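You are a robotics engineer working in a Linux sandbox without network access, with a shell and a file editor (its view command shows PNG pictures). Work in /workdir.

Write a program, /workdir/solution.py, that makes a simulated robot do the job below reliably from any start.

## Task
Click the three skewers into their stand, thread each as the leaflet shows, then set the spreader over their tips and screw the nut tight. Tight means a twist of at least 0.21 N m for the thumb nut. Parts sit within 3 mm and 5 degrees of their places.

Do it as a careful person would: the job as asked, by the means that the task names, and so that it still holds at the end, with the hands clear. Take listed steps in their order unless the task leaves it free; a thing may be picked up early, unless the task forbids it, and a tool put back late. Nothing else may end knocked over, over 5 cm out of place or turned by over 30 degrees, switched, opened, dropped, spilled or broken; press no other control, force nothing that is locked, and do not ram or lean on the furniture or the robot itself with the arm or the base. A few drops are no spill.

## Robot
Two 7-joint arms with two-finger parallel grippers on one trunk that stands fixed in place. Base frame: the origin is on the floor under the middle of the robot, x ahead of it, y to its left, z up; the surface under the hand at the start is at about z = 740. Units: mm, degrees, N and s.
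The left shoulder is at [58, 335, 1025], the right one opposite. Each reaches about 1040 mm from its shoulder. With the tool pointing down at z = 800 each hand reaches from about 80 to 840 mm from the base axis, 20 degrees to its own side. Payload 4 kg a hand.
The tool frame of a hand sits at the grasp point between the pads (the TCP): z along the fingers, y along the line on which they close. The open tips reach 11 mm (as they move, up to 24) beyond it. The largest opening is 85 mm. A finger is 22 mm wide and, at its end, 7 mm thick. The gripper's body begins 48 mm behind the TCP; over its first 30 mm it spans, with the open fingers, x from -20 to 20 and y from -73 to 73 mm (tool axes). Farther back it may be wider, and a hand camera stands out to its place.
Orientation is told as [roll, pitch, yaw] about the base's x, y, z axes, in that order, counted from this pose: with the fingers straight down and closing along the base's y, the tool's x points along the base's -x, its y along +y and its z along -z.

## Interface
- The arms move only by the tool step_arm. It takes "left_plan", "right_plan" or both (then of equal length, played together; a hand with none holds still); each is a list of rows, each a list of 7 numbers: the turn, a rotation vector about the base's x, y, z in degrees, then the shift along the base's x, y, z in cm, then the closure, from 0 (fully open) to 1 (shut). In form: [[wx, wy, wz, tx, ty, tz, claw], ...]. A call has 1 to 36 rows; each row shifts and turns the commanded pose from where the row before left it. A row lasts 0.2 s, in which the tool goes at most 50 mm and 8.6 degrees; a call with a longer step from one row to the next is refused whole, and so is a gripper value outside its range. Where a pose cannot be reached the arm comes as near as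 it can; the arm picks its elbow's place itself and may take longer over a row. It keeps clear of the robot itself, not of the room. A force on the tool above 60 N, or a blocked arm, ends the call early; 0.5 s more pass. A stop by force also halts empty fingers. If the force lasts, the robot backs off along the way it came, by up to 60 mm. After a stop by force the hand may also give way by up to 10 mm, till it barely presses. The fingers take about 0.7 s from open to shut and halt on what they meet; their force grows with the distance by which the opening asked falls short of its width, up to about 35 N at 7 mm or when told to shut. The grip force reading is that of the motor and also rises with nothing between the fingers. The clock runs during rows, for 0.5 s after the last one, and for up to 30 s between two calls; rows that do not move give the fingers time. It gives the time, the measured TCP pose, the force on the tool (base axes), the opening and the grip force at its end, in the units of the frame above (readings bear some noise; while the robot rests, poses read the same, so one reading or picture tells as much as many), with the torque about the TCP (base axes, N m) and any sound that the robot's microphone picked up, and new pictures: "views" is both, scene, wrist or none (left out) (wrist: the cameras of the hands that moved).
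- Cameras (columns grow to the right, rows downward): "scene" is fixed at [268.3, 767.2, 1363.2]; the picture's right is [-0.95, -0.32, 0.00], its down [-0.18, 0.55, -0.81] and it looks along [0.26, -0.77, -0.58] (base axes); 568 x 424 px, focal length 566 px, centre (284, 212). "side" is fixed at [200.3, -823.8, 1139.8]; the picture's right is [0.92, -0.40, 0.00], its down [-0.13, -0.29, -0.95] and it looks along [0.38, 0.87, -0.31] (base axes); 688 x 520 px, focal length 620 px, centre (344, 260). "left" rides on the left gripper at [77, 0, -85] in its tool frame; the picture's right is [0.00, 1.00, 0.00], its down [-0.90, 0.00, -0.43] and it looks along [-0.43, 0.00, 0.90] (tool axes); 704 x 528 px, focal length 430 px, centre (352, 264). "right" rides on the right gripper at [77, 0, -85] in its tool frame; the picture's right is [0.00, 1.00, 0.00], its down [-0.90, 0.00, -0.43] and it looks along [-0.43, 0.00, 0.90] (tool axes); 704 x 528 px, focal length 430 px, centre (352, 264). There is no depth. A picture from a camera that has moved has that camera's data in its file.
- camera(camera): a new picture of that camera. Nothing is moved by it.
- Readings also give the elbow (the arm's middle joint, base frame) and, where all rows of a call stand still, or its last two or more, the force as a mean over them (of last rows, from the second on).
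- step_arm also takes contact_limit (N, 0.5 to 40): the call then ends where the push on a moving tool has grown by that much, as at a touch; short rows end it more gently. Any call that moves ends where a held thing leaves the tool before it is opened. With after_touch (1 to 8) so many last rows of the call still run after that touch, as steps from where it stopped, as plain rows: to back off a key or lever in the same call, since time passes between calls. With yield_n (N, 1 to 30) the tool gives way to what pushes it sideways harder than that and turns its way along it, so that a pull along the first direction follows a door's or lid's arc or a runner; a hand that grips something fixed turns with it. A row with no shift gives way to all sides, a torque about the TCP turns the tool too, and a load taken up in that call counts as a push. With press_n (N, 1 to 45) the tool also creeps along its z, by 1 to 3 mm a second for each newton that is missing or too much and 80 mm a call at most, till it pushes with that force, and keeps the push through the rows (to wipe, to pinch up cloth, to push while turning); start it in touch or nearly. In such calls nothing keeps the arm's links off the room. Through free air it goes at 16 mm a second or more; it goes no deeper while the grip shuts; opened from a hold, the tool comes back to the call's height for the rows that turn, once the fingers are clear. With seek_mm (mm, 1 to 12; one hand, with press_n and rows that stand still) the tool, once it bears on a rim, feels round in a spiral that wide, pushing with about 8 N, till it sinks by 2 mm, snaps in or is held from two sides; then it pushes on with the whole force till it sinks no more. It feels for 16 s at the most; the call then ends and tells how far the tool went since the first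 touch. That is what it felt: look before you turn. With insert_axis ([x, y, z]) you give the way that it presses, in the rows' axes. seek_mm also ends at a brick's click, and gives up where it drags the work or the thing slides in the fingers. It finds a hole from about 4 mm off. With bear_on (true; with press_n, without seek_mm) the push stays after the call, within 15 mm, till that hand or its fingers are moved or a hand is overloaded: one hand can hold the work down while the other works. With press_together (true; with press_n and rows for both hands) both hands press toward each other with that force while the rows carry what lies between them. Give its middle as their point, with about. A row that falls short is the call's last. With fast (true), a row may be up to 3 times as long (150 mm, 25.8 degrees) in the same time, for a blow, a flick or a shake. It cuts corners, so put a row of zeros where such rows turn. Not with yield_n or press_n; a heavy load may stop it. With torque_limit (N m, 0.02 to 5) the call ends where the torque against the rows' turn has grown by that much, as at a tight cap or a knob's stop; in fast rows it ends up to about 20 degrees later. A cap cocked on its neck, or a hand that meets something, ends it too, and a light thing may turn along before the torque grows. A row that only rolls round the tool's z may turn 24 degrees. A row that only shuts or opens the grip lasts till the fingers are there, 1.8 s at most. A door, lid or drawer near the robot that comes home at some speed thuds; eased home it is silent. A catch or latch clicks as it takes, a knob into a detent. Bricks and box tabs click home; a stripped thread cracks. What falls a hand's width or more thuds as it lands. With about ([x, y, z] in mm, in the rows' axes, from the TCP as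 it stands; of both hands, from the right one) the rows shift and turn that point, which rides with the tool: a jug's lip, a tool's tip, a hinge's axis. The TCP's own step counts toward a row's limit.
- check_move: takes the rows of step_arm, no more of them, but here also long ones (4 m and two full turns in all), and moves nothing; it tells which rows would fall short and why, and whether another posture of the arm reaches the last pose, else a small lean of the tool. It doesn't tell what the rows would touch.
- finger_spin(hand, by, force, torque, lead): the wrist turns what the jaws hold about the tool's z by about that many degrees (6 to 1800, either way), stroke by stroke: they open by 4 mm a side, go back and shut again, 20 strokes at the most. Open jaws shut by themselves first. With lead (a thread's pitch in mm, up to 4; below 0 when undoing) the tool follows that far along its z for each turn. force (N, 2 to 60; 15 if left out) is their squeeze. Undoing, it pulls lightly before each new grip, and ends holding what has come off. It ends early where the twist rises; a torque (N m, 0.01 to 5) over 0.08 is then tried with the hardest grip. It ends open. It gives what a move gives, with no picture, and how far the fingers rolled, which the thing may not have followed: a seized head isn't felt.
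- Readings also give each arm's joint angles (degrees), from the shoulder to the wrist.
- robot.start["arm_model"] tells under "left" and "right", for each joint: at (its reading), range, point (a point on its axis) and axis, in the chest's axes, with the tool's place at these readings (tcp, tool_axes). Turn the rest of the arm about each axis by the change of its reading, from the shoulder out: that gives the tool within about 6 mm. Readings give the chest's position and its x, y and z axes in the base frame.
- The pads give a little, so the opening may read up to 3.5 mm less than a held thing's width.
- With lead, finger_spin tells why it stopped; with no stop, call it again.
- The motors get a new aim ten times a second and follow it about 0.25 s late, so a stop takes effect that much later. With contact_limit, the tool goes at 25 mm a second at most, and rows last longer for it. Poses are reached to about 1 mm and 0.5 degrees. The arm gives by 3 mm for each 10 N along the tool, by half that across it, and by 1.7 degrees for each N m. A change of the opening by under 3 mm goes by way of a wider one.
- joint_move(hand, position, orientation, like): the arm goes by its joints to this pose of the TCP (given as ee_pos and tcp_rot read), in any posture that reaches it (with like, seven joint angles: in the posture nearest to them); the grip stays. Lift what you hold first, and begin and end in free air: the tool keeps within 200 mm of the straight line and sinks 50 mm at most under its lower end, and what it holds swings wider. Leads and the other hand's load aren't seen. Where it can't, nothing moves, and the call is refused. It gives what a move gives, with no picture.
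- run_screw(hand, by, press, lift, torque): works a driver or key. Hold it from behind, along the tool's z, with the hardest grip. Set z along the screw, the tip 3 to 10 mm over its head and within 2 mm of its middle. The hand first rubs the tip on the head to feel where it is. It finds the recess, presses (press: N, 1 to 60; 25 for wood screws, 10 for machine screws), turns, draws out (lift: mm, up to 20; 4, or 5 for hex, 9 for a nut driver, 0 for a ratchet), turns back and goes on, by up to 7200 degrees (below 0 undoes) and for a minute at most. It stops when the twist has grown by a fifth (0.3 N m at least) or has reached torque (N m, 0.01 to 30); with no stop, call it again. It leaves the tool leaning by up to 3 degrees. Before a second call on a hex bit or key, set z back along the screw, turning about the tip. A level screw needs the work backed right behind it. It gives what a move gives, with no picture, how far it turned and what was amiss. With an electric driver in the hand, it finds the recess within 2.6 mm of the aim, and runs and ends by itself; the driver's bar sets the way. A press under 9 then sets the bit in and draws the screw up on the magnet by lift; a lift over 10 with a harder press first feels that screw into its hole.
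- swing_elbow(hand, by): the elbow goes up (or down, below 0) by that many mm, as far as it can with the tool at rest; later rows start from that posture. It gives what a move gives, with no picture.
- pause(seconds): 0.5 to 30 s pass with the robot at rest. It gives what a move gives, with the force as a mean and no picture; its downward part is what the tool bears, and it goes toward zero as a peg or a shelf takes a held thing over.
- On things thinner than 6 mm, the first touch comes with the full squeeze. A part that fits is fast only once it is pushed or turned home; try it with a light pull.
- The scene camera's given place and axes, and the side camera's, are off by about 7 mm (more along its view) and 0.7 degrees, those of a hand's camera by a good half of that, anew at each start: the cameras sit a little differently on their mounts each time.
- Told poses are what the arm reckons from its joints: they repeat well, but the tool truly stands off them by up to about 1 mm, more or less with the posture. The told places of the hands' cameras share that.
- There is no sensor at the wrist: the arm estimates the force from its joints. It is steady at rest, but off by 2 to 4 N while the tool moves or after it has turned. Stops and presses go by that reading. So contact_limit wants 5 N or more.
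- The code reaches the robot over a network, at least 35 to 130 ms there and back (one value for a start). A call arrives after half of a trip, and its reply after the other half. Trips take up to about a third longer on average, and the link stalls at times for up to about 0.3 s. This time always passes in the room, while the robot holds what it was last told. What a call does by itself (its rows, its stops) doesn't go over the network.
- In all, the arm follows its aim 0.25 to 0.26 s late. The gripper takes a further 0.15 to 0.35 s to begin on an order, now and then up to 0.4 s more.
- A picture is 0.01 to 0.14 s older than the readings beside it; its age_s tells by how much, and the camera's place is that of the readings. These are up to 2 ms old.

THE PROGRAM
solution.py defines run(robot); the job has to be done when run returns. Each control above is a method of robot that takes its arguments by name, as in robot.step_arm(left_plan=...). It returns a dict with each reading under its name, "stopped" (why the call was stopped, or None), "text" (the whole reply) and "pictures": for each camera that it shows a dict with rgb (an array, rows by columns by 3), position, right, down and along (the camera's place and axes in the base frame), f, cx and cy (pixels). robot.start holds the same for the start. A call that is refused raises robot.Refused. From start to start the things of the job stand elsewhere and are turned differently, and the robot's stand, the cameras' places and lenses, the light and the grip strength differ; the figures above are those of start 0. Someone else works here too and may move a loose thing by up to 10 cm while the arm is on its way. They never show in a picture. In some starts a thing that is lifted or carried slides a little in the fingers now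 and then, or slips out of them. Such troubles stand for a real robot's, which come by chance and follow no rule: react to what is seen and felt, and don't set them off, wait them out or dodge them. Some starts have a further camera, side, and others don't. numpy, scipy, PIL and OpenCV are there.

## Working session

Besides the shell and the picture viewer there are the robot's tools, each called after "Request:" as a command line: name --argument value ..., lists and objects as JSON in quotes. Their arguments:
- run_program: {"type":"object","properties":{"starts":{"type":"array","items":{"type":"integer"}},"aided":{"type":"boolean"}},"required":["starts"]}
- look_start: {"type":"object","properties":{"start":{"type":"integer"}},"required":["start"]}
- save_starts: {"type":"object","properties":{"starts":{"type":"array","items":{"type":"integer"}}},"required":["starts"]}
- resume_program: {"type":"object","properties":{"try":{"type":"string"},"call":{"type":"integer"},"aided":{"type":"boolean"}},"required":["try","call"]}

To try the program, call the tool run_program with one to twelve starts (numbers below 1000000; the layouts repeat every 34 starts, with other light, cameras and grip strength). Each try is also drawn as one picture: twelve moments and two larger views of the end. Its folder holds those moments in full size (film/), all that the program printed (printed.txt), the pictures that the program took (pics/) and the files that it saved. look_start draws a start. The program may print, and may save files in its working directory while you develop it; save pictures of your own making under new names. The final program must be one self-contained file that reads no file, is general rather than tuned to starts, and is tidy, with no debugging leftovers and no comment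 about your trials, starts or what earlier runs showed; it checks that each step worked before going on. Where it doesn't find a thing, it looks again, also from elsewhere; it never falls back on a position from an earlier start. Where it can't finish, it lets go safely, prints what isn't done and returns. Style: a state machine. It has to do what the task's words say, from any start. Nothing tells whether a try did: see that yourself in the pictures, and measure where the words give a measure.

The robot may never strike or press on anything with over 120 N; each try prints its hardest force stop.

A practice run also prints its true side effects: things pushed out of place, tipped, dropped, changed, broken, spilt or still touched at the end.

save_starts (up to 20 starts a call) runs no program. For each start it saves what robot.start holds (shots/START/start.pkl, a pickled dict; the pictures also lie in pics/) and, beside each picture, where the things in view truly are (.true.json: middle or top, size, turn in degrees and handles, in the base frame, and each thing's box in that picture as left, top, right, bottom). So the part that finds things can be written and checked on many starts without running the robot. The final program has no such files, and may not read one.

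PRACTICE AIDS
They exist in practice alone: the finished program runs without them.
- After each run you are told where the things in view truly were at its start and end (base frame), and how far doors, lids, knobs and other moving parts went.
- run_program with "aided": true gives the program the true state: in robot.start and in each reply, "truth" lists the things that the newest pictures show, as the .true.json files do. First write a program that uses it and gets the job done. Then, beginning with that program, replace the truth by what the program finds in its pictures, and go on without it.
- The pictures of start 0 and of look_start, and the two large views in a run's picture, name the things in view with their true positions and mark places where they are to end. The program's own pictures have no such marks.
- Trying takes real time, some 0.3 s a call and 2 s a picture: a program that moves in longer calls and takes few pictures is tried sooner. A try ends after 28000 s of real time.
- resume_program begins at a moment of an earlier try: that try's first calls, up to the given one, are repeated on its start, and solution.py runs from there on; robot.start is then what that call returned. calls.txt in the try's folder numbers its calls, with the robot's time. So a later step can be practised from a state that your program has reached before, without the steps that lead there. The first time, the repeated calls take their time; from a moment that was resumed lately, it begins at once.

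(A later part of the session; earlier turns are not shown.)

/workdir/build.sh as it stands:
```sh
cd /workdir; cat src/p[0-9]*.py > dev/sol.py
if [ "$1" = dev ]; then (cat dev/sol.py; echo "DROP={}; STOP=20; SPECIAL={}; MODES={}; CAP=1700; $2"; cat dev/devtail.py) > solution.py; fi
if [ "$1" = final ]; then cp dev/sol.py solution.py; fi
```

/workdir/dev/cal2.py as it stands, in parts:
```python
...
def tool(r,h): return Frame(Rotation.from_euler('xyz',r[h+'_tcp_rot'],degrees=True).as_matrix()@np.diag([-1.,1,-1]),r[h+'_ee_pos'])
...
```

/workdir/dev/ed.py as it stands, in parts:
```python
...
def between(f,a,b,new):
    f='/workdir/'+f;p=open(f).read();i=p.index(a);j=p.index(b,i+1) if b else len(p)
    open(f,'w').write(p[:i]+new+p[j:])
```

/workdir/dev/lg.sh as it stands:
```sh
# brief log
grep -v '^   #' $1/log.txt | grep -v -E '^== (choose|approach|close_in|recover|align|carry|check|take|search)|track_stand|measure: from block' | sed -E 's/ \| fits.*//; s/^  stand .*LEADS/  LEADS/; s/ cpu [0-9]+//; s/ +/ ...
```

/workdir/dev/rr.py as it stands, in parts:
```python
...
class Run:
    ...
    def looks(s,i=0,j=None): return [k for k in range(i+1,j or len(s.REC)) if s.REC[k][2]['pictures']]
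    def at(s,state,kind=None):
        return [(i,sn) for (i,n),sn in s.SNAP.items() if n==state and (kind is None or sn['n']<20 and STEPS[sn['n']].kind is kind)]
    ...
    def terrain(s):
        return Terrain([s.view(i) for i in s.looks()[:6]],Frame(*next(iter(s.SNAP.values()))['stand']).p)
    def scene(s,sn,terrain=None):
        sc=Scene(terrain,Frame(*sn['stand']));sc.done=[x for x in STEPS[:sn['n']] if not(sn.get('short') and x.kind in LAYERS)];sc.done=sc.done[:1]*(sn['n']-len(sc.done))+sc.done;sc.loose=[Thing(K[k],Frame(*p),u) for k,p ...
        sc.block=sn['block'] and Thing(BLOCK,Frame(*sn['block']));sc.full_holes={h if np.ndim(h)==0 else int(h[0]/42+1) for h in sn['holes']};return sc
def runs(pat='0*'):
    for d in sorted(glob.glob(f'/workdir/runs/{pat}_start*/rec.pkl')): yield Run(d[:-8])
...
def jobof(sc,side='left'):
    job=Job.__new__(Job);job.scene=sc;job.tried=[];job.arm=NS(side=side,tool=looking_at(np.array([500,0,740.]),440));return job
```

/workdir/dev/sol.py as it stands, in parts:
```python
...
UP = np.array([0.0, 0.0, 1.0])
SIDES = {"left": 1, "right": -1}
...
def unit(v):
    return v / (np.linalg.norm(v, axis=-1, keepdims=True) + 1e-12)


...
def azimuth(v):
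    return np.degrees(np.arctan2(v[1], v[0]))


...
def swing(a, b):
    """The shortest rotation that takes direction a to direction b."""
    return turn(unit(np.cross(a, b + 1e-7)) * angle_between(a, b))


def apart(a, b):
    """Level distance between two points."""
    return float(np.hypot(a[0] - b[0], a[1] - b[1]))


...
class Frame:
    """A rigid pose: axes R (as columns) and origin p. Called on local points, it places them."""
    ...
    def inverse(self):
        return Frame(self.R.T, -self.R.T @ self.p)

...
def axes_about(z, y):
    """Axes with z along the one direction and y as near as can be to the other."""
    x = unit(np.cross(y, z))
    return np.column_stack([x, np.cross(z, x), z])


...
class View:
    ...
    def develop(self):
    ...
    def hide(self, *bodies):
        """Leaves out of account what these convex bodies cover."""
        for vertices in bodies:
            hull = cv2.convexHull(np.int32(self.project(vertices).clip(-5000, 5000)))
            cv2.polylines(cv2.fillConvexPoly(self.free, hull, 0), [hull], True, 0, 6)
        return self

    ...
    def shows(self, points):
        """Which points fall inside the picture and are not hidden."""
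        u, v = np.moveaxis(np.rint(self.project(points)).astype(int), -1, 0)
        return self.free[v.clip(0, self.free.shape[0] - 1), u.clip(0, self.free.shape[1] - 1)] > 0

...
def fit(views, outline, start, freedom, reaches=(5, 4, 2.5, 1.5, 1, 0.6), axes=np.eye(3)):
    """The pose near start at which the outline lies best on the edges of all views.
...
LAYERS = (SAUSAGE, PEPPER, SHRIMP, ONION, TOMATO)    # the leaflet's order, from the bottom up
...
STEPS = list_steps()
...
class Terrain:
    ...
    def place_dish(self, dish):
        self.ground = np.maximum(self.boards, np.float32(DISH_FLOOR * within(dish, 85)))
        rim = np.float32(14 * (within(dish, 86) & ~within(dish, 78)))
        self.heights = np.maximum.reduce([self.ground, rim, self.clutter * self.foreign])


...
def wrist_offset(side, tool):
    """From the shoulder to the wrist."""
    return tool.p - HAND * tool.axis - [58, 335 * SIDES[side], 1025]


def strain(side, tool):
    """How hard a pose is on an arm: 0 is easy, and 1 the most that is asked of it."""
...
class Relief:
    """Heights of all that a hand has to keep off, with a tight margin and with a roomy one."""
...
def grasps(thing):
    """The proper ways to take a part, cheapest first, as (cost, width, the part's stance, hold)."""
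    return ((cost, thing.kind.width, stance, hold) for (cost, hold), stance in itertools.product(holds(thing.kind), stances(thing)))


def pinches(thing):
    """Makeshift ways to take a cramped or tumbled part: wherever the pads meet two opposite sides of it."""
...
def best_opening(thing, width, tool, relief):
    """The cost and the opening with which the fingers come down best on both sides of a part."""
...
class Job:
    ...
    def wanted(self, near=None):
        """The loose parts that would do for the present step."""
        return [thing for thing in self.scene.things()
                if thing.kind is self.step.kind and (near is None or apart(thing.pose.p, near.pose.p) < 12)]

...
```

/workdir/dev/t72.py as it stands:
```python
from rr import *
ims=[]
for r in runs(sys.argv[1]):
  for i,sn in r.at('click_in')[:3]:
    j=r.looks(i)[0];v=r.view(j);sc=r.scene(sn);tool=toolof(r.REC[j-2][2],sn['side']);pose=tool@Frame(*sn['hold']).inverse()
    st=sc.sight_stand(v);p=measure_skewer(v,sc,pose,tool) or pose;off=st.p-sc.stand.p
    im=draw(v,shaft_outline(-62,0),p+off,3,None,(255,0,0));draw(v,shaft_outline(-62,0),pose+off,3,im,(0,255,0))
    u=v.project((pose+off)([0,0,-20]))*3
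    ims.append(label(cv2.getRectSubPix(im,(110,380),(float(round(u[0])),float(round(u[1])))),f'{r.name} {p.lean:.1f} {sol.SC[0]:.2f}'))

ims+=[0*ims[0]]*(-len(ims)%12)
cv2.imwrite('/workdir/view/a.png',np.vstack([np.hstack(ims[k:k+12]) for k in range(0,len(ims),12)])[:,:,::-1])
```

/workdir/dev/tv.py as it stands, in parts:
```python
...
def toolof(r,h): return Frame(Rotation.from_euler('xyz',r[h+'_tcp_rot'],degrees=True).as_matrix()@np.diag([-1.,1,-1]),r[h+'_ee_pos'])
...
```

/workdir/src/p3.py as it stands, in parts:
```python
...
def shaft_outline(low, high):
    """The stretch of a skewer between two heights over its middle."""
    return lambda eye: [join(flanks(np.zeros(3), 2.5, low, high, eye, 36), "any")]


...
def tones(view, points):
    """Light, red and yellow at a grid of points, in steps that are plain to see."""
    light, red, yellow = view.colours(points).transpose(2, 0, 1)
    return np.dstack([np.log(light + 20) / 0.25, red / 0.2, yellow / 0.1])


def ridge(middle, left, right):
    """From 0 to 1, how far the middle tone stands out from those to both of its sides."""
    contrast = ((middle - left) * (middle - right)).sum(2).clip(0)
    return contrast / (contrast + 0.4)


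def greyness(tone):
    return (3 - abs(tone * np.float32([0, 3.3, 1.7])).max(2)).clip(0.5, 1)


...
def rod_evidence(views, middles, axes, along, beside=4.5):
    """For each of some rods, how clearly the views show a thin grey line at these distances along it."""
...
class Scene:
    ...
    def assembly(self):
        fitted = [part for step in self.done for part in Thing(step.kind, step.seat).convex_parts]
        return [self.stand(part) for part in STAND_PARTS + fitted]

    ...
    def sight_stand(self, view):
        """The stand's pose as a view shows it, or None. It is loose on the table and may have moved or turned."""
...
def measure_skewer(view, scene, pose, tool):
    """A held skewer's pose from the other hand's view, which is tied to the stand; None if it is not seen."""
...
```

```bash
cd /workdir/dev && cat > t74.py <<'E'
# effect of each shove on the piece and the stand
from rr import *
def tr(r,i,name,near):
    for t in r.REC[i][2].get('truth') or []:
        if name in t['name'] and np.linalg.norm(np.array(t['centre'])-near)<(40 if name!='stand' else 200) and (name=='stand' or t['centre'][2]<772): yield np.array(t['centre'],float),t.get('yaw')
for r in runs(sys.argv[1]):
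    for i,sn in r.at('shove'):
        kind=STEPS[sn['n']].kind
        if kind not in LAYERS: continue
        st=Frame(*sn['stand']);tool=toolof(r.REC[i][2],sn['side']);a=r.looks(0,i)[-1];b=r.looks(i)[:1]
        th=min((p[1] for k,p,m in sn['loose'] if k==kind.name),key=lambda p:apart(p,tool.p))
        try: p0=next(tr(r,a,kind.name,th))[0];p1=next(tr(r,b[0],kind.name,th))[0];s0=next(tr(r,a,'stand',st.p));s1=next(tr(r,b[0],'stand',st.p))
        except Exception as e: continue
        rep=r.REC[i+1];t1=toolof(rep[2],sn['side']);want=np.array(rep[1][sn['side']+'_plan'])[:,3:5].sum(0)*10;loc=st.inverse()(p0)
        print(r.name,i,kind.name[:4],'top' if 'press_n' in rep[1] else 'beh','r%d a%d'%(np.hypot(*loc[:2]),azimuth(loc)),'want',np.int32(want),'tool',np.int32(t1.p-tool.p),'piece',np.int32(p1-p0),'stand',np.int32(s1[0]-s0[0])[:2],int(s1[1]-s0[1]),'F',np.int32(rep[2][sn['side']+'_contact_force']))
E
python t74.py 014 | sed -E 's/ +/ /g; s/\[ /[/g'
```

```text
275 172 saus top r28 a75 want [18 15] tool [20 15 -5] piece [7 4 0] stand [0 0] 0 F [1 0 4]
275 181 saus top r34 a65 want [12 20] tool [14 19 -5] piece [5 8 0] stand [0 0] 0 F [0 -1 7]
275 340 pepp top r53 a147 want [-18 -15] tool [-17 -12 0] piece [-10 -7 0] stand [0 0] 0 F [0 3 10]
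275 458 shri top r46 a-153 want [-18 15] tool [-15 12 -10] piece [1 0 0] stand [0 0] 0 F [2 -3 7]
275 470 shri top r46 a-153 want [-12 20] tool [-11 20 -7] piece [0 0 0] stand [0 0] 0 F [0 0 0]
275 483 shri top r47 a-153 want [-18 15] tool [-18 15 -7] piece [0 0 0] stand [0 0] 0 F [0 0 0]
275 495 shri top r46 a-153 want [-12 20] tool [-10 17 -11] piece [-2 -1 0] stand [0 0] 0 F [2 -7 7]
275 534 shri top r48 a-151 want [-18 15] tool [-13 11 -10] piece [-1 1 0] stand [0 0] 0 F [7 -4 8]
278 509 onio top r29 a-152 want [-18 15] tool [-14 13 0] piece [-13 11 0] stand [0 0] 0 F [1 0 6]
278 518 onio top r39 a-176 want [-24 0] tool [-21 0 0] piece [-17 1 0] stand [0 0] 0 F [0 0 5]
281 201 saus top r28 a-25 want [-4 -23] tool [-3 -24 -15] piece [-3 -1 0] stand [0 0] 0 F [0 0 0]
281 210 saus top r26 a-30 want [-4 -23] tool [-3 -23 -9] piece [-5 -1 0] stand [0 0] 0 F [0 -1 3]
281 222 saus beh r22 a-40 want [-6 -35] tool [0 -12 2] piece [0 -1 0] stand [0 -1] 0 F [0 1 0]
281 232 saus top r23 a-40 want [-4 -23] tool [-3 -24 -8] piece [3 -25 -7] stand [0 0] 0 F [0 -3 3]
281 567 onio top r34 a-161 want [-18 15] tool [-18 14 -11] piece [1 -1 0] stand [0 0] 0 F [-1 0 0]
282 272 pepp top r32 a45 want [4 23] tool [4 23 -5] piece [0 3 0] stand [0 0] 0 F [-1 0 3]
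282 281 pepp top r35 a48 want [4 23] tool [3 18 0] piece [3 16 0] stand [0 0] 0 F [0 -6 8]
282 344 pepp top r29 a51 want [4 23] tool [4 24 -6] piece [0 2 0] stand [0 0] 0 F [-1 0 3]
282 355 pepp top r30 a54 want [12 20] tool [11 16 0] piece [10 13 0] stand [0 0] 0 F [-2 -5 7]
282 391 pepp top r31 a46 want [4 23] tool [4 19 0] piece [3 17 0] stand [0 0] 0 F [0 -4 8]
282 428 pepp top r34 a54 want [12 20] tool [11 16 0] piece [9 14 0] stand [0 0] 0 F [-3 -4 9]
282 463 pepp top r45 a51 want [-4 23] tool [-4 19 0] piece [-3 17 0] stand [0 0] 0 F [1 -5 8]
282 549 pepp top r44 a49 want [-4 23] tool [-5 24 -7] piece [0 7 0] stand [0 0] 0 F [0 0 0]
283 143 saus top r28 a144 want [-18 -15] tool [-18 -15 -5] piece [0 -1 0] stand [0 0] 0 F [1 0 0]
283 154 saus top r28 a147 want [-18 -15] tool [-18 -15 -8] piece [1 1 0] stand [0 0] 0 F [1 0 0]
283 165 saus beh r28 a144 want [-33 -12] tool [-30 -9 1] piece [-25 -6 0] stand [-10 -3] 6 F [2 3 0]
283 200 saus beh r25 a143 want [-27 -23] tool [-20 -16 0] piece [-19 -12 0] stand [-9 -6] 7 F [0 0 1]
283 236 saus beh r23 a136 want [-27 -23] tool [-14 -11 0] piece [-9 -9 0] stand [-8 -6] 6 F [2 1 -1]
283 245 saus beh r23 a136 want [-17 -31] tool [-11 -23 1] piece [-11 -17 0] stand [-1 0] 0 F [2 -2 0]
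283 294 saus top r24 a144 want [-18 -15] tool [-18 -15 -6] piece [1 0 0] stand [0 0] 0 F [0 0 1]
283 307 saus beh r22 a146 want [-17 -31] tool [-7 -18 0] piece [-7 -11 0] stand [-1 0] 0 F [3 0 -1]
283 343 saus beh r23 a140 want [-17 -31] tool [-6 -10 0] piece [-3 -7 0] stand [0 0] 0 F [0 0 0]
283 352 saus top r24 a155 want [-18 -15] tool [-19 -14 -6] piece [1 1 0] stand [0 0] 0 F [0 0 0]
283 363 saus beh r23 a154 want [-17 -31] tool [-8 -13 0] piece [-5 -11 0] stand [-1 -2] 1 F [0 0 0]
283 372 saus top r29 a173 want [-18 -15] tool [-19 -15 -3] piece [0 0 0] stand [0 0] 0 F [0 -2 0]
283 381 saus top r29 a173 want [-12 -20] tool [-13 -20 -4] piece [2 -1 0] stand [0 0] 0 F [0 0 1]
283 392 saus top r26 a176 want [-12 -20] tool [-12 -20 -6] piece [0 0 0] stand [0 0] 0 F [0 0 0]
285 371 shri top r37 a34 want [-4 23] tool [-2 20 0] piece [-1 22 0] stand [0 0] 0 F [0 -4 7]
286 280 onio beh r25 a134 want [-27 -23] tool [-19 -15 1] piece [-10 -6 0] stand [-3 -1] 2 F [-2 0 0]
286 289 onio top r28 a149 want [-12 -20] tool [-12 -22 -10] piece [1 1 0] stand [0 0] 0 F [-1 -1 2]
286 300 onio top r28 a147 want [-12 -20] tool [-12 -20 -18] piece [2 -3 0] stand [0 0] 0 F [1 1 1]
286 334 onio beh r23 a149 want [-33 -12] tool [-18 -6 1] piece [-7 -3 0] stand [-3 0] 2 F [1 1 0]
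286 344 onio beh r27 a158 want [35 0] tool [14 1 0] piece [4 1 0] stand [4 0] -3 F [-1 0 -1]
286 355 onio top r27 a156 want [-22 -8] tool [-22 -7 -13] piece [-2 4 0] stand [0 0] 0 F [0 1 0]
286 386 onio top r31 a152 want [-12 -20] tool [-11 -21 -24] piece [2 -3 0] stand [0 0] 0 F [-1 2 -1]
286 419 onio beh r26 a154 want [-33 -12] tool [-19 -6 0] piece [-8 -2 0] stand [-4 -3] 4 F [0 -1 -3]
286 430 onio beh r30 a153 want [-27 -23] tool [-13 -11 0] piece [-4 -6 0] stand [-3 -5] 0 F [0 0 -1]
286 441 onio top r33 a155 want [-12 -20] tool [-13 -22 -6] piece [2 0 0] stand [0 0] 0 F [-1 -1 1]
286 450 onio top r31 a154 want [-24 0] tool [-22 0 -33] piece [0 0 0] stand [0 0] 0 F [4 -1 5]
286 459 onio top r31 a155 want [-18 -15] tool [-19 -16 -4] piece [-1 4 0] stand [0 0] 0 F [0 0 4]
286 468 onio beh r33 a149 want [-27 -23] tool [-22 -17 0] piece [-13 -10 0] stand [-8 -5] 6 F [0 0 -1]
```

```bash
cd /workdir && grep -B7 'fell short' runs/014_start284/log.txt | grep -v -E 'measure|track_stand|^--' | cut -c1-210 | sed -E 's/F \[[^]]*\] //' | head -44; echo; sh dev/lg.sh runs/014_start285 | tail -22 | cut -c1-150; grep -c '== search' runs/014_start285/log.txt; tail -5 runs/014_start285/printed.txt
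```

```text
== choose [11 shrimp] cpu 204
== approach [11 shrimp] cpu 207
  grasp left cost 15.82 [938.9 608.3 760. ] yaw 165.0 lean 60.0 to -15 open 58 thing [952.  605.8 746.5] yaw 86.7 lean 4.9 hold z 12.4 MAKESHIFT w40 
   #376 945.1 l n13 [922.4, 554.0, 940.3] op 84.8 j [-35  66 -29  47 -32  26  73] 
   #377 946.7 l n5 [922.9, 554.0, 940.4] op 84.8 j [-35  66 -29  47 -32  26  73] 
   #378 947.5 l n1 [922.2, 554.7, 938.0] op 84.5 j [-35  67 -30  47 -32  26  74] 
   #379 949.1 l n5 [922.3, 553.8, 936.6] op 84.5 j [-35  67 -30  47 -32  26  74] 
!! SETBACK the left arm fell short
== choose [11 shrimp] cpu 222
== approach [11 shrimp] cpu 227
  grasp left cost 15.82 [938.9 608.3 760. ] yaw 165.0 lean 60.0 to -15 open 58 thing [952.  605.8 746.5] yaw 86.7 lean 4.9 hold z 12.4 MAKESHIFT w40 
   #397 999.9 l n13 [923.5, 555.3, 941.3] op 84.8 j [-40  70 -47  47  -1  24  56] 
   #398 1001.5 l n5 [923.1, 555.1, 941.2] op 84.8 j [-40  70 -47  47  -1  24  56] 
   #399 1002.5 l n1 [923.2, 555.5, 937.6] op 84.5 j [-40  71 -47  46  -1  24  56] 
   #400 1004.1 l n5 [922.8, 555.0, 936.5] op 84.5 j [-40  71 -47  47  -1  24  56] 
!! SETBACK the left arm fell short
== choose [11 shrimp] cpu 241
== approach [11 shrimp] cpu 246
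  grasp left cost 15.82 [938.9 608.3 760. ] yaw 165.0 lean 60.0 to -15 open 58 thing [952.  605.8 746.5] yaw 86.7 lean 4.9 hold z 12.4 MAKESHIFT w40 
   #420 1066.3 l n13 [923.3, 553.9, 940.3] op 84.8 j [-36  67 -33  47 -24  26  69] 
   #421 1067.9 l n5 [923.3, 554.3, 940.0] op 84.8 j [-36  67 -34  47 -24  25  69] 
   #422 1068.7 l n1 [922.8, 554.8, 937.0] op 84.5 j [-37  68 -34  47 -25  25  70] 
   #423 1070.3 l n5 [923.1, 554.6, 936.3] op 84.5 j [-37  68 -34  47 -24  25  69] 
!! SETBACK the left arm fell short
== choose [11 shrimp] cpu 258
== approach [11 shrimp] cpu 261
  grasp left cost 15.82 [938.9 608.3 760. ] yaw 165.0 lean 60.0 to -15 open 58 thing [952.  605.8 746.5] yaw 86.7 lean 4.9 hold z 12.4 MAKESHIFT w40 
   #441 1119.7 l n13 [923.1, 553.6, 940.5] op 84.8 j [-36  67 -33  47 -26  25  70] 
   #442 1121.3 l n5 [923.0, 553.4, 940.4] op 84.8 j [-36  67 -33  48 -26  25  70] 
   #443 1122.1 l n1 [922.8, 555.6, 937.9] op 84.0 j [-36  67 -33  47 -26  26  70] 
   #444 1123.7 l n5 [922.9, 555.1, 937.4] op 84.5 j [-36  67 -33  47 -26  26  70] 
!! SETBACK the left arm fell short
== choose [11 shrimp] cpu 272
== approach [11 shrimp] cpu 276
  grasp left cost 15.82 [938.9 608.3 760. ] yaw 165.0 lean 60.0 to -15 open 58 thing [952.  605.8 746.5] yaw 86.7 lean 4.9 hold z 12.4 MAKESHIFT w40 
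   #463 1173.5 l n13 [923.1, 552.1, 940.9] op 85.2 j [-36  67 -35  47 -23  25  68] 
   #464 1175.1 l n5 [922.8, 552.2, 940.7] op 85.2 j [-37  68 -35  48 -23  24  69] 
   #465 1175.9 l n1 [923.6, 554.6, 937.9] op 84.5 j [-37  68 -35  47 -23  25  68] 
   #466 1177.5 l n5 [923.5, 554.2, 937.3] op 84.5 j [-37  68 -35  47 -23  25  68] 
!! SETBACK the left arm fell short
== choose [11 shrimp] cpu 286
== approach [11 shrimp] cpu 289
  grasp left cost 15.82 [938.9 608.3 760. ] yaw 165.0 lean 60.0 to -15 open 58 thing [952.  605.8 746.5] yaw 86.7 lean 4.9 hold z 12.4 MAKESHIFT w40 
   #486 1233.1 l n13 [923.4, 553.1, 941.0] op 84.8 j [-36  67 -34  47 -25  26  70] 

 grasp left cost 25.19 [658. 87. 783.8] yaw 80.0 lean 40.0 to -100 open 0 thing [655.3 71.4 754.5] yaw -96.3 lean 0.0 hold z None [ 4.2 23.6 0. ]
 measure: from shrimp [658.4 73.2 754.5] yaw -95.0 lean 0.1 s0.84 TRUE curled shrimp[661.0, 70.0, 755.0]y-97.0t0 -> [658.3 72.7 754.5] yaw -93.8 lean 
 LEADS
 LEADS
 LEADS
 LEADS
 grasp left cost 12.16 [691. 564.1 770.3] yaw -90.5 lean 43.7 to -71 open 66 thing [693.8 549.8 761.3] yaw -79.5 lean 80.9 to -88 hold z 15.7 
 measure: from shrimp [693.8 549.8 761.3] yaw -79.5 lean 80.9 to -88 s0.61 TRUE -> None
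!! SETBACK the shrimp is not where it was seen
 LEADS
 grasp left cost 14.26 [693.8 535.7 771.2] yaw -88.0 lean 39.2 to 88 open 66 thing [693.8 549.8 761.3] yaw -79.5 lean 80.9 to -88 hold z 12.3 
 grasp left cost 25.80 [657.5 85.9 783.8] yaw -120.0 lean 40.0 to -120 open 0 thing [655.6 71.1 754.5] yaw -96.0 lean 0.1 hold z None [-4.2 23.6 0. ]
 measure: from shrimp [655.6 71.1 754.5] yaw -96.0 lean 0.1 s0.84 TRUE curled shrimp[661.0, 70.0, 755.0]y-97.0t0 -> [657.4 69.4 754.5] yaw -97.1 lean 
 grasp left cost 27.59 [657.1 85. 783.8] yaw -100.0 lean 40.0 to -100 open 0 thing [657.4 69.4 754.5] yaw -97.1 lean 0.0 hold z None [-4.2 23.6 0. ]
== shove [11 shrimp]
 LEADS
 LEADS
 LEADS
 LEADS
 LEADS
 LEADS
== give_up [11 shrimp]
14
Setback: the sausage is not where it was seen.
Setback: the shrimp left the fingers.
Setback: the fingers did not get hold of the shrimp.
Setback: the shrimp is not where it was seen.
Not done: shrimp (1), onion (3), tomato (3), spreader (1), nut (1)
```

```bash
cd /workdir && sh dev/lg.sh runs/014_start274 | grep -v -E 'end_match|placing|click_in|== study' | awk '/INJECT/{f=1} f' | cut -c1-140 | head -44; echo; sh dev/lg.sh runs/014_start280 | grep -E 'SETBACK|INJ|set_down|give|grasp' | cut -c1-140 | head -40
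```

```text
 INJECTED DROP 0 8
!! SETBACK the skewer left the fingers
 LEADS [ 856.5 -149. 752. ] yaw -24.0 lean 90.0 to 156 [607.5 181. 752. ] yaw -27.0 lean 90.0 to 153
 measure_fallen: from [ 856.5 -149. 752. ] yaw -24.0 lean 90.0 to 156 -> None
 measure_fallen: from [607.5 181. 752. ] yaw -27.0 lean 90.0 to 153 -> None
 grasp left cost 0.50 [742.4 81.3 833.6] yaw -150.0 lean 30.0 to 30 open 30.8 thing [746.7 83.7 808.4] yaw 0.0 lean 0.0 hold z 25.2 
 grasp left cost 0.65 [744.2 81.7 833.7] yaw -150.0 lean 30.0 to 30 open 22.8 thing [748.5 84.1 808.5] yaw 0.0 lean 0.0 hold z 25.2 
 measure_skewer: from [644.2 105. 901.9] yaw -118.1 lean 0.2 TRUE -> [644.1 108.8 901.9] yaw -118.0 lean 4.9
 find_seated: from [644.4 105.5 812. ] yaw 1.9 lean 0.0 TRUE -> [51.9 1.1 72. ] yaw 0.1 lean 1.7
 grasp left cost 0.11 [729. 168.8 834.1] yaw 120.0 lean 20.0 to -60 open 30.8 thing [730.5 166.2 808.5] yaw 0.0 lean 0.0 hold z 25.6 
 grasp left cost 0.05 [729.3 170.3 834.1] yaw 120.0 lean 20.0 to -60 open 30.8 thing [730.9 167.6 808.5] yaw 0.0 lean 0.0 hold z 25.6 
 measure_skewer: from [565.2 146.3 900.6] yaw 31.0 lean 0.4 TRUE -> [566.4 145.7 900.6] yaw 31.0 lean 1.1
 find_seated: from [566.3 146.7 812. ] yaw 1.0 lean 0.0 TRUE -> [-26.8 45.7 72. ] yaw 0.0 lean 0.1
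 grasp left cost 0.04 [737.1 128.1 834.1] yaw 150.0 lean 20.0 to -30 open 30.8 thing [739.8 126.6 808.5] yaw 0.0 lean 0.0 hold z 25.6 
 grasp left cost 0.04 [736.3 127.9 834.1] yaw 150.0 lean 20.0 to -30 open 30.8 thing [739. 126.4 808.5] yaw 0.0 lean 0.0 hold z 25.6 
 INJECTED DROP 4 10
!! SETBACK the skewer left the fingers
 LEADS [787.5 110.5 752. ] yaw 90.0 lean 90.0 to 90 [784.5 52. 752. ] yaw -87.0 lean 90.0 to 93
 measure_fallen: from [787.5 110.5 752. ] yaw 90.0 lean 90.0 to 90 -> [789.9 106.6 742.6] yaw 85.6 lean 90.0 to -90
 measure_fallen: from [784.5 52. 752. ] yaw -87.0 lean 90.0 to 93 -> [789.6 106.5 742.5] yaw 80.4 lean 90.0 to -90
 LEADS [784.5 106. 752. ] yaw 90.0 lean 90.0 to 90 [ 856.5 -149. 752. ] yaw -24.0 lean 90.0 to 156
 measure_fallen: from [784.5 106. 752. ] yaw 90.0 lean 90.0 to 90 -> [789.8 106.3 742.6] yaw 82.2 lean 90.0 to -90
 measure_fallen: from [ 856.5 -149. 752. ] yaw -24.0 lean 90.0 to 156 -> None
 LEADS [687. 299.5 752. ] yaw -63.0 lean 90.0 to 117 [ 855. -128. 752.] yaw 0.0 lean 90.0 to 0
 measure_fallen: from [687. 299.5 752. ] yaw -63.0 lean 90.0 to 117 -> None
 measure_fallen: from [ 855. -128. 752.] yaw 0.0 lean 90.0 to 0 -> None
 LEADS [787.5 110.5 752. ] yaw 90.0 lean 90.0 to 90 [870. 311.5 752. ] yaw 15.0 lean 90.0 to 15
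 measure_fallen: from [787.5 110.5 752. ] yaw 90.0 lean 90.0 to 90 -> [789.6 106. 742.6] yaw 53.3 lean 89.9 to -90
 measure_fallen: from [870. 311.5 752. ] yaw 15.0 lean 90.0 to 15 -> None
 LEADS [784.5 106. 752. ] yaw 90.0 lean 90.0 to 90 [703.5 202. 752. ] yaw 0.0 lean 90.0 to 0
 measure_fallen: from [784.5 106. 752. ] yaw 90.0 lean 90.0 to 90 -> [789.7 106.5 742.5] yaw 108.7 lean 89.9 to -90
 measure_fallen: from [703.5 202. 752. ] yaw 0.0 lean 90.0 to 0 -> None
 LEADS [787.5 127. 752. ] yaw 90.0 lean 90.0 to 90 [688.5 298. 752. ] yaw -63.0 lean 90.0 to 117
 measure_fallen: from [787.5 127. 752. ] yaw 90.0 lean 90.0 to 90 -> [789.8 106.5 742.4] yaw 105.2 lean 90.0 to -90
 measure_fallen: from [688.5 298. 752. ] yaw -63.0 lean 90.0 to 117 -> None
 LEADS [870. 311.5 752. ] yaw 15.0 lean 90.0 to 15 [787.5 110.5 752. ] yaw 90.0 lean 90.0 to 90
 measure_fallen: from [870. 311.5 752. ] yaw 15.0 lean 90.0 to 15 -> None
 measure_fallen: from [787.5 110.5 752. ] yaw 90.0 lean 90.0 to 90 -> [789.8 106.3 742.6] yaw 91.6 lean 90.0 to -90
 LEADS [784.5 106. 752. ] yaw 90.0 lean 90.0 to 90 [ 856.5 -149. 752. ] yaw -24.0 lean 90.0 to 156
 measure_fallen: from [784.5 106. 752. ] yaw 90.0 lean 90.0 to 90 -> [790. 106.8 742.5] yaw 84.1 lean 90.0 to -90
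 measure_fallen: from [ 856.5 -149. 752. ] yaw -24.0 lean 90.0 to 156 -> None
 LEADS [787.5 124. 752. ] yaw 90.0 lean 90.0 to 90 [687. 298. 752.] yaw -63.0 lean 90.0 to 117
== give_up [2 skewer]

 grasp left cost 0.43 [744.7 109.1 834. ] yaw 135.0 lean 20.0 to -45 open 30.8 thing [746.9 106.9 808.5] yaw 0.0 lean 0.0 hold z 25.6 
 grasp left cost 0.32 [745.5 110.2 834.1] yaw 135.0 lean 20.0 to -45 open 30.8 thing [747.7 108. 808.5] yaw 0.0 lean 0.0 hold z 25.6 
 INJECTED DROP 7 9
!! SETBACK the skewer left the fingers
 grasp left cost 5.35 [538.4 -64.4 766.1] yaw 45.0 lean 45.7 to 45 open 30.8 thing [583.2 -19.6 755.4] yaw 40.7 lean 85.7 to -135 hold z 64.
!! SETBACK the stand is not in sight
== set_down [0 skewer]
 grasp right cost 3.55 [ 626.3 -120.7 770.3] yaw -178.6 lean 11.5 to -179 open 30.8 thing [ 612.8 -121. 761.4] yaw 1.7 lean 78.5 to 1 hold z
!! SETBACK the skewer left the fingers
 grasp right cost 5.37 [ 597.9 -123. 768.6] yaw -176.4 lean 10.1 to 4 open 30.8 thing [ 612.3 -122. 748.5] yaw 3.6 lean 89.9 to -176 hold z 
!! SETBACK the skewer left the fingers
 grasp right cost 7.10 [ 572.9 -125.7 768.8] yaw -176.0 lean 20.0 to 4 open 30.8 thing [ 610.3 -123.1 748.4] yaw 4.0 lean 90.0 to -176 hold 
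!! SETBACK the fingers met something above the skewer
 grasp left cost 8.51 [ 547.3 -127.5 767.5] yaw -176.0 lean 39.9 to 4 open 30.8 thing [ 609.6 -123.2 748.5] yaw 4.0 lean 89.9 to -176 hold z
!! SETBACK the fingers met something above the skewer
 grasp left cost 10.07 [ 599.5 -123.7 768.5] yaw -176.0 lean 30.0 to 4 open 30.8 thing [ 609.8 -123. 748.5] yaw 4.0 lean 90.0 to -176 hold z
!! SETBACK the skewer did not click in
 grasp left cost 0.38 [741.3 69.9 833.9] yaw 135.0 lean 20.0 to -45 open 30.8 thing [743.5 67.7 808.3] yaw 0.0 lean 0.0 hold z 25.6 
 grasp left cost 0.09 [741.3 68.3 834.1] yaw 135.0 lean 20.0 to -45 open 30.8 thing [743.5 66.1 808.5] yaw 0.0 lean 0.0 hold z 25.6 
 INJECTED DROP 1 11
!! SETBACK the skewer left the fingers
 grasp left cost 0.16 [735.4 24.1 833.7] yaw 165.0 lean 20.0 to -15 open 30.8 thing [738.4 23.3 808.2] yaw 0.0 lean 0.0 hold z 25.6 
 grasp left cost 0.13 [736.1 24.9 834.1] yaw 165.0 lean 20.0 to -15 open 30.8 thing [739.1 24.1 808.5] yaw 0.0 lean 0.0 hold z 25.6 
== give_up [2 skewer]
```

```bash
cd /workdir && for s in 311 322 316 325; do echo "--- $s"; grep -B7 -A2 'SETBACK' runs/015_start$s/log.txt | sed -E 's/ \| fits.*//; s/F \[[^]]*\] //; s/ j \[[^]]*\]//; s/ +/ /g' | cut -c1-170 | grep -v -E 'track_stand|== recover'; done
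```

```text
--- 311
 grasp left cost 0.25 [631.4 189.2 770.9] yaw -175.7 lean 10.0 to 4 open 58 thing [632.7 189.3 751. ] yaw 4.3 lean 0.0 hold z 19.9 
 #142 329.9 l n2 [632.0, 189.7, 798.1] op 58.8 
 #143 331.7 l n6 contact_limit=8 [632.1, 190.3, 770.5] op 58.8 
 #144 333.6 l n1 [632.1, 190.3, 771.0] op 32.1 
 #145 334.8 l n3 [631.8, 189.8, 806.7] op 23.7 
== carry [7 pepper] cpu 43
 #146 335.9 l n15 [633.5, 188.5, 840.5] op 0.0 {'stopped': 'stopped in row 3 (left hand): the held thing left the tool; '}
!! SETBACK the pepper left the fingers
 #147 337.5 l n5 [631.2, 189.1, 931.1] op 0.0 
--
 #360 813.0 r n2 [744.1, -157.0, 805.2] op 55.5 
 #361 814.8 r n6 contact_limit=8 [744.7, -156.5, 775.4] op 55.5 
 #362 816.2 r n1 [744.6, -156.8, 775.8] op 29.1 
 #363 817.4 r n3 [744.3, -156.8, 811.9] op 29.1 
== carry [19 nut] cpu 116
== set_down [19 nut] cpu 116
 #364 820.1 r n22 [664.7, -91.4, 939.4] op 0.0 {'stopped': 'stopped in row 10 (right hand): the held thing left the tool', 'heard': 'thud'}
!! SETBACK the nut left the fingers
== search [19 nut] cpu 116
--- 322
 measure: from shrimp [502.1 -72.8 752.5] yaw 84.1 lean 0.2 s0.91 TRUE curled shrimp[500.0, -72.0, 753.0]y85.0t0 -> [502.7 -73.1 752.5] yaw 84.1 lean 0.0
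== take [10 shrimp] cpu 55
 grasp left cost 0.86 [502.7 -73.1 768.1] yaw 174.1 lean 0.0 open 66 thing [502.7 -73.1 752.5] yaw 84.1 lean 0.0 hold z 15.6 
 #191 433.3 l n2 [503.0, -73.6, 796.3] op 66.0 
 #192 435.1 l n6 contact_limit=8 [503.0, -73.1, 766.8] op 66.0 
 #193 436.7 l n1 [504.2, -73.9, 769.8] op 0.0 
 #194 438.6 l n1 [502.5, -73.1, 767.2] op 66.0 
!! SETBACK the fingers did not get hold of the shrimp
 #195 441.0 l n9 [503.4, -73.4, 935.2] op 66.0 
--
 measure: from nut [749.3 -92.2 753.6] yaw -0.6 lean 15.6 to -76 s0.86 TRUE -> [749.4 -93.8 752.8] yaw -4.1 lean 5.0 to -35
== take [19 nut] cpu 112
 grasp right cost 6.22 [748. -94.7 774.4] yaw 175.0 lean 15.8 to 4 open 54.9 thing [749.4 -93.8 752.8] yaw -4.1 lean 5.0 to -35 hold z 21.5 
 #360 816.4 r n3 [747.5, -95.0, 805.4] op 55.2 
 #361 818.4 r n7 contact_limit=8 [747.9, -94.7, 773.9] op 55.2 
 #362 820.3 r n1 [747.9, -94.7, 774.4] op 29.6 
 #363 821.7 r n3 [747.6, -94.6, 810.4] op 0.0 
!! SETBACK the nut left the fingers
 #364 822.5 r n7 [747.8, -94.5, 810.1] op 0.0 {'stopped': 'stopped in row 1 (right hand): the held thing left the tool;'}
!! SETBACK the right arm was stopped: stopped in row 1 (right hand): the held thing left the tool; the commanded pose is now the measured one
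 #365 824.5 r n7 [747.6, -94.6, 936.4] op 0.0 
--- 316
 measure: from shrimp [ 455.5 -197.7 746.5] yaw -139.4 lean 0.1 s0.91 TRUE curled shrimp[457.0, -200.0, 747.0]y-143.0t0 -> [ 455.7 -197.7 746.5] yaw -142.4 lean 0.0
== take [10 shrimp] cpu 54
 grasp right cost 2.50 [ 455.6 -197.6 764.4] yaw 127.6 lean 10.0 to -52 open 66 thing [ 455.7 -197.7 746.5] yaw -142.4 lean 0.0 hold z 17.9 
 #192 438.6 r n2 [455.4, -197.6, 793.2] op 65.9 
 #193 440.5 r n6 contact_limit=8 [456.1, -197.7, 764.7] op 65.9 
 #194 442.2 r n1 [453.1, -196.7, 775.5] op 0.0 {'stopped': 'stopped in row 1 (right hand): the held thing left the tool;'}
 #195 443.9 r n1 [453.3, -197.3, 774.7] op 66.3 
!! SETBACK the fingers did not get hold of the shrimp
 #196 446.3 r n9 [452.8, -197.2, 934.7] op 66.3 
--- 325
 measure: from pepper [501.7 102. 750.9] yaw 84.6 lean 0.3 s0.94 TRUE green pepper s[502.0, 102.0, 751.0]y174.0t0 -> [502.1 102.1 751. ] yaw 83.6 lean 0.0
== take [6 pepper] cpu 52
 grasp right cost 0.43 [501.8 99.3 771.2] yaw -96.4 lean 20.0 to 84 open 58 thing [502.1 102.1 751. ] yaw 83.6 lean 0.0 hold z 20.2 
 #145 338.9 r n2 [501.9, 100.0, 797.6] op 58.0 
 #146 340.7 r n6 contact_limit=8 [502.5, 99.2, 771.1] op 58.0 
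 #147 342.2 r n1 [501.8, 99.8, 772.2] op 0.0 
 #148 343.6 r n1 [501.8, 99.4, 770.6] op 58.3 
!! SETBACK the fingers did not get hold of the pepper
 #149 346.0 r n9 [501.8, 98.7, 935.9] op 58.3 
```

```bash
cd /workdir/dev && cat t63.py; cat > t75.py <<'E'
from rr import *
r=Run(int(sys.argv[1]));i,sn=r.at('choose')[-1];ter=r.terrain();sc=r.scene(sn,ter);ter.place_dish(sc.stand.p);job=jobof(sc)
print(sc.stand.p,sc.stand.yaw)
for th in job.wanted():
    print(th.pose.p,th.pose.yaw,th.pose.lean,th.merit);rel=Relief(sc,but=th);n=0
    for ways in (grasps(th),pinches(th)):
      L=[]
      for base,w,st,h in ways:
        tool=st@h;c,o=best_opening(th,w,tool,rel)
        if o: L.append((round(min(max(strain(s,tool),strain(s,tool+UP*40)) for s in SIDES),2),round(base+c,1),round(tool.yaw),round(tool.lean),round(azimuth(tool.axis)),[int(np.linalg.norm(wrist_offset(s,tool))) for s in SIDES]))
      print(len(L),sorted(L)[:6])
E
python t75.py 285 | sed 's/np.float64//g'
```

```text
from t62 import *
C=collections.Counter();tm=[]
for idx,n,sc,t,p in cases(LAYERS+(NUT,SPREADER)):
    if idx%4!=int(sys.argv[1]): continue
    t0=time.time();g=jobof(sc).plan_taking([t],.2);tm.append(time.time()-t0)
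    key='X' if not g.tool else 'shove' if g.shove is not None else 'pinch' if g.makeshift else 'grasp';C[key]+=1;ex=''
    if key=='pinch':
        rel=Relief(sc);d=plan_setting_down(g.side,t.kind,g.hold,rel,free_spots(sc,rel,t.kind))
        ex=f'w{g.width} '+(f'down{angle_between((d.tool@g.hold.inverse()).axis,UP):.0f}' if d.tool else 'NODOWN')
    if key=='shove': ex='d%.0f'%apart(g.tool([0,0,24]),t.pose.p)
    if key!='grasp': print(key[0],f'{t.kind.name[:3]} r{np.hypot(*p[:2]):.0f}a{wrap(azimuth(p),120):.0f}l{t.pose.lean:.0f} c{g.cost:.0f}',ex,end=' | ',flush=True)
print(C,np.mean(tm),max(tm))
[629.43  46.44 740.  ] 0.03780669424659777
[654.24  92.1  754.5 ] -100.39377006308244 0.13906467971129644 0.9188279938998454
0 []
0 []
```

```bash
cd /workdir && cat dev/t62.py | head -30; cat > dev/e16.py <<'E'
from ed import *
between('src/p3.py','def measure_skewer','def find_seated','''def measure_skewer(views, scene, pose, tool):
    """A held skewer's pose from the other hand's views, which are tied to the stand; None if it is not seen."""
    for view in views:
        view.tool += scene.stand.p - (scene.sight_stand(view) or scene.stand).p
        view.develop()
        view.hide(*scene.assembly())
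    axes, pads = axes_about(pose.axis, tool.R[:, 1]), pose.inverse()(tool([0, 0, 24]))[2]
    slides, slopes = np.mgrid[-11:11.1:0.7, -0.3:0.3:0.012].reshape(2, -1)
    ways = unit(pose.axis + np.outer(slopes, axes[:, 0]))
    middles = pose([0, 0, pads]) + np.outer(slides, axes[:, 0]) - pads * ways
    score = rod_evidence(views, middles, ways, np.linspace(-62, pads - 14, 50), beside=3.3, dark=True)
    best = (score - abs(slides) / 160 - abs(slopes) / 4).argmax()
    start = Frame(swing(pose.axis, ways[best]) @ pose.R, middles[best])
    found = fit(views, shaft_outline(-62, pads - 14), start, [1, 0.01, 0.01, 0.01, 2, 0.01], (1.3, 1, 0.7), axes)
    global SC; SC = found.support, score.max()
    return found.pose if found.support > 0.3 else None


''')
between('src/p3.py','def rod_evidence','def end_match','''def rod_evidence(views, middles, axes, along, beside=4.5, dark=False):
    """For each of some rods, how clearly the views show a thin grey or dark line at these distances along it."""
    points, marks = middles[:, None] + along[:, None] * axes[:, None], []
    for view in views:
        side = beside * unit(np.cross(axes, middles - view.eye))[:, None]
        middle, left, right = (tones(view, points + way * side) for way in (0, 1, -1))
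        shade = (np.percentile(left[..., 0], 70) - middle[..., 0]).clip(0, 1) if dark else greyness(middle)
        marks.append(np.where(view.shows(points), shade * ridge(middle, left, right), 0.35))
    return np.mean(marks, (0, 2))


''')
E
cd dev && python e16.py && cd .. && sh build.sh && cd dev && sed -i "s/st=sc.sight_stand(v);p=measure_skewer(v,sc,pose,tool) or pose;off=st.p-sc.stand.p/p=measure_skewer([v],sc,pose,tool) or pose;off=0/" t72.py && python t72.py 015
```

```text
from rr import *
from scipy.spatial import ConvexHull
D=pickle.load(open('cache/drops.pkl','rb'))
def cases(kinds=LAYERS+(NUT,)):
    r=Run(272);ter=r.terrain();SN={sn['n']:sn for i,sn in r.at('align')}
    for idx,(n,R,p) in enumerate(D):
        if STEPS[n].kind not in kinds or np.hypot(*p[:2])>85: continue
        sc=r.scene(SN[n],ter);t=Thing(STEPS[n].kind,sc.stand@Frame(R,p));sc.loose.append(t);yield idx,n,sc,t,p
def clear3(P,cyl,rel):
    d=np.linalg.norm(P[:,None,:2]-cyl[:,:2],axis=2)-cyl[:,2]
    return not ((d<0)&(P[:,2:]>cyl[:,3])&(P[:,2:]<cyl[:,4])).any() and rel.lift(P)<=1
if __name__=='__main__':
  C=collections.Counter()
  for idx,n,sc,t,p in cases():
    if idx%4!=int(sys.argv[1]): continue
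    rel=Relief(sc,but=t);g=plan_grasp(t,rel,lambda *a:0,lambda *a:0);got={'G1'} if g.tool else set()
    cyl=np.array([[*v.mean(0)[:2],np.linalg.norm(v[:,:2]-v.mean(0)[:2],axis=1).max()+(3 if v[:,2].max()>860 else 0),v[:,2].min()-1,v[:,2].max()+2] for v in sc.assembly()])
    bare=copy.copy(sc);bare.assembly=lambda:[];rel0=Relief(bare,but=t)
    V=t.vertices-t.pose.p;H=ConvexHull(V).equations
    for h in range(0,360,15) if not got else ():
        d=toward(h+90);w=round(np.ptp(V@d));lump=NS(width=w)
        for du,dz in itertools.product((0,-8,8),(0,8)):
            q=toward(h)*du+UP*dz;s=-(H[:,:3]@q+H[:,3])
            if s.min()<2: continue
            c=H[:,:3]@d;a=np.where(c>.01,s/c,1e9).argmin();b=np.where(c<-.01,-s/c,1e9).argmin()
            if min(c[a],-c[b])<.9: continue
            for tilt,bite,depth in itertools.product(range(-60,61,15),(3,),(None,3)):
                if depth and not tilt: continue
                tool=upright(t.pose.p+q)@hold_at(lump,h,tilt,bite,depth);P=tool(hand_points(w+6))
                if not clear3(P,cyl,rel0) or min(strain(s_,tool) for s_ in SIDES)>1: continue
```

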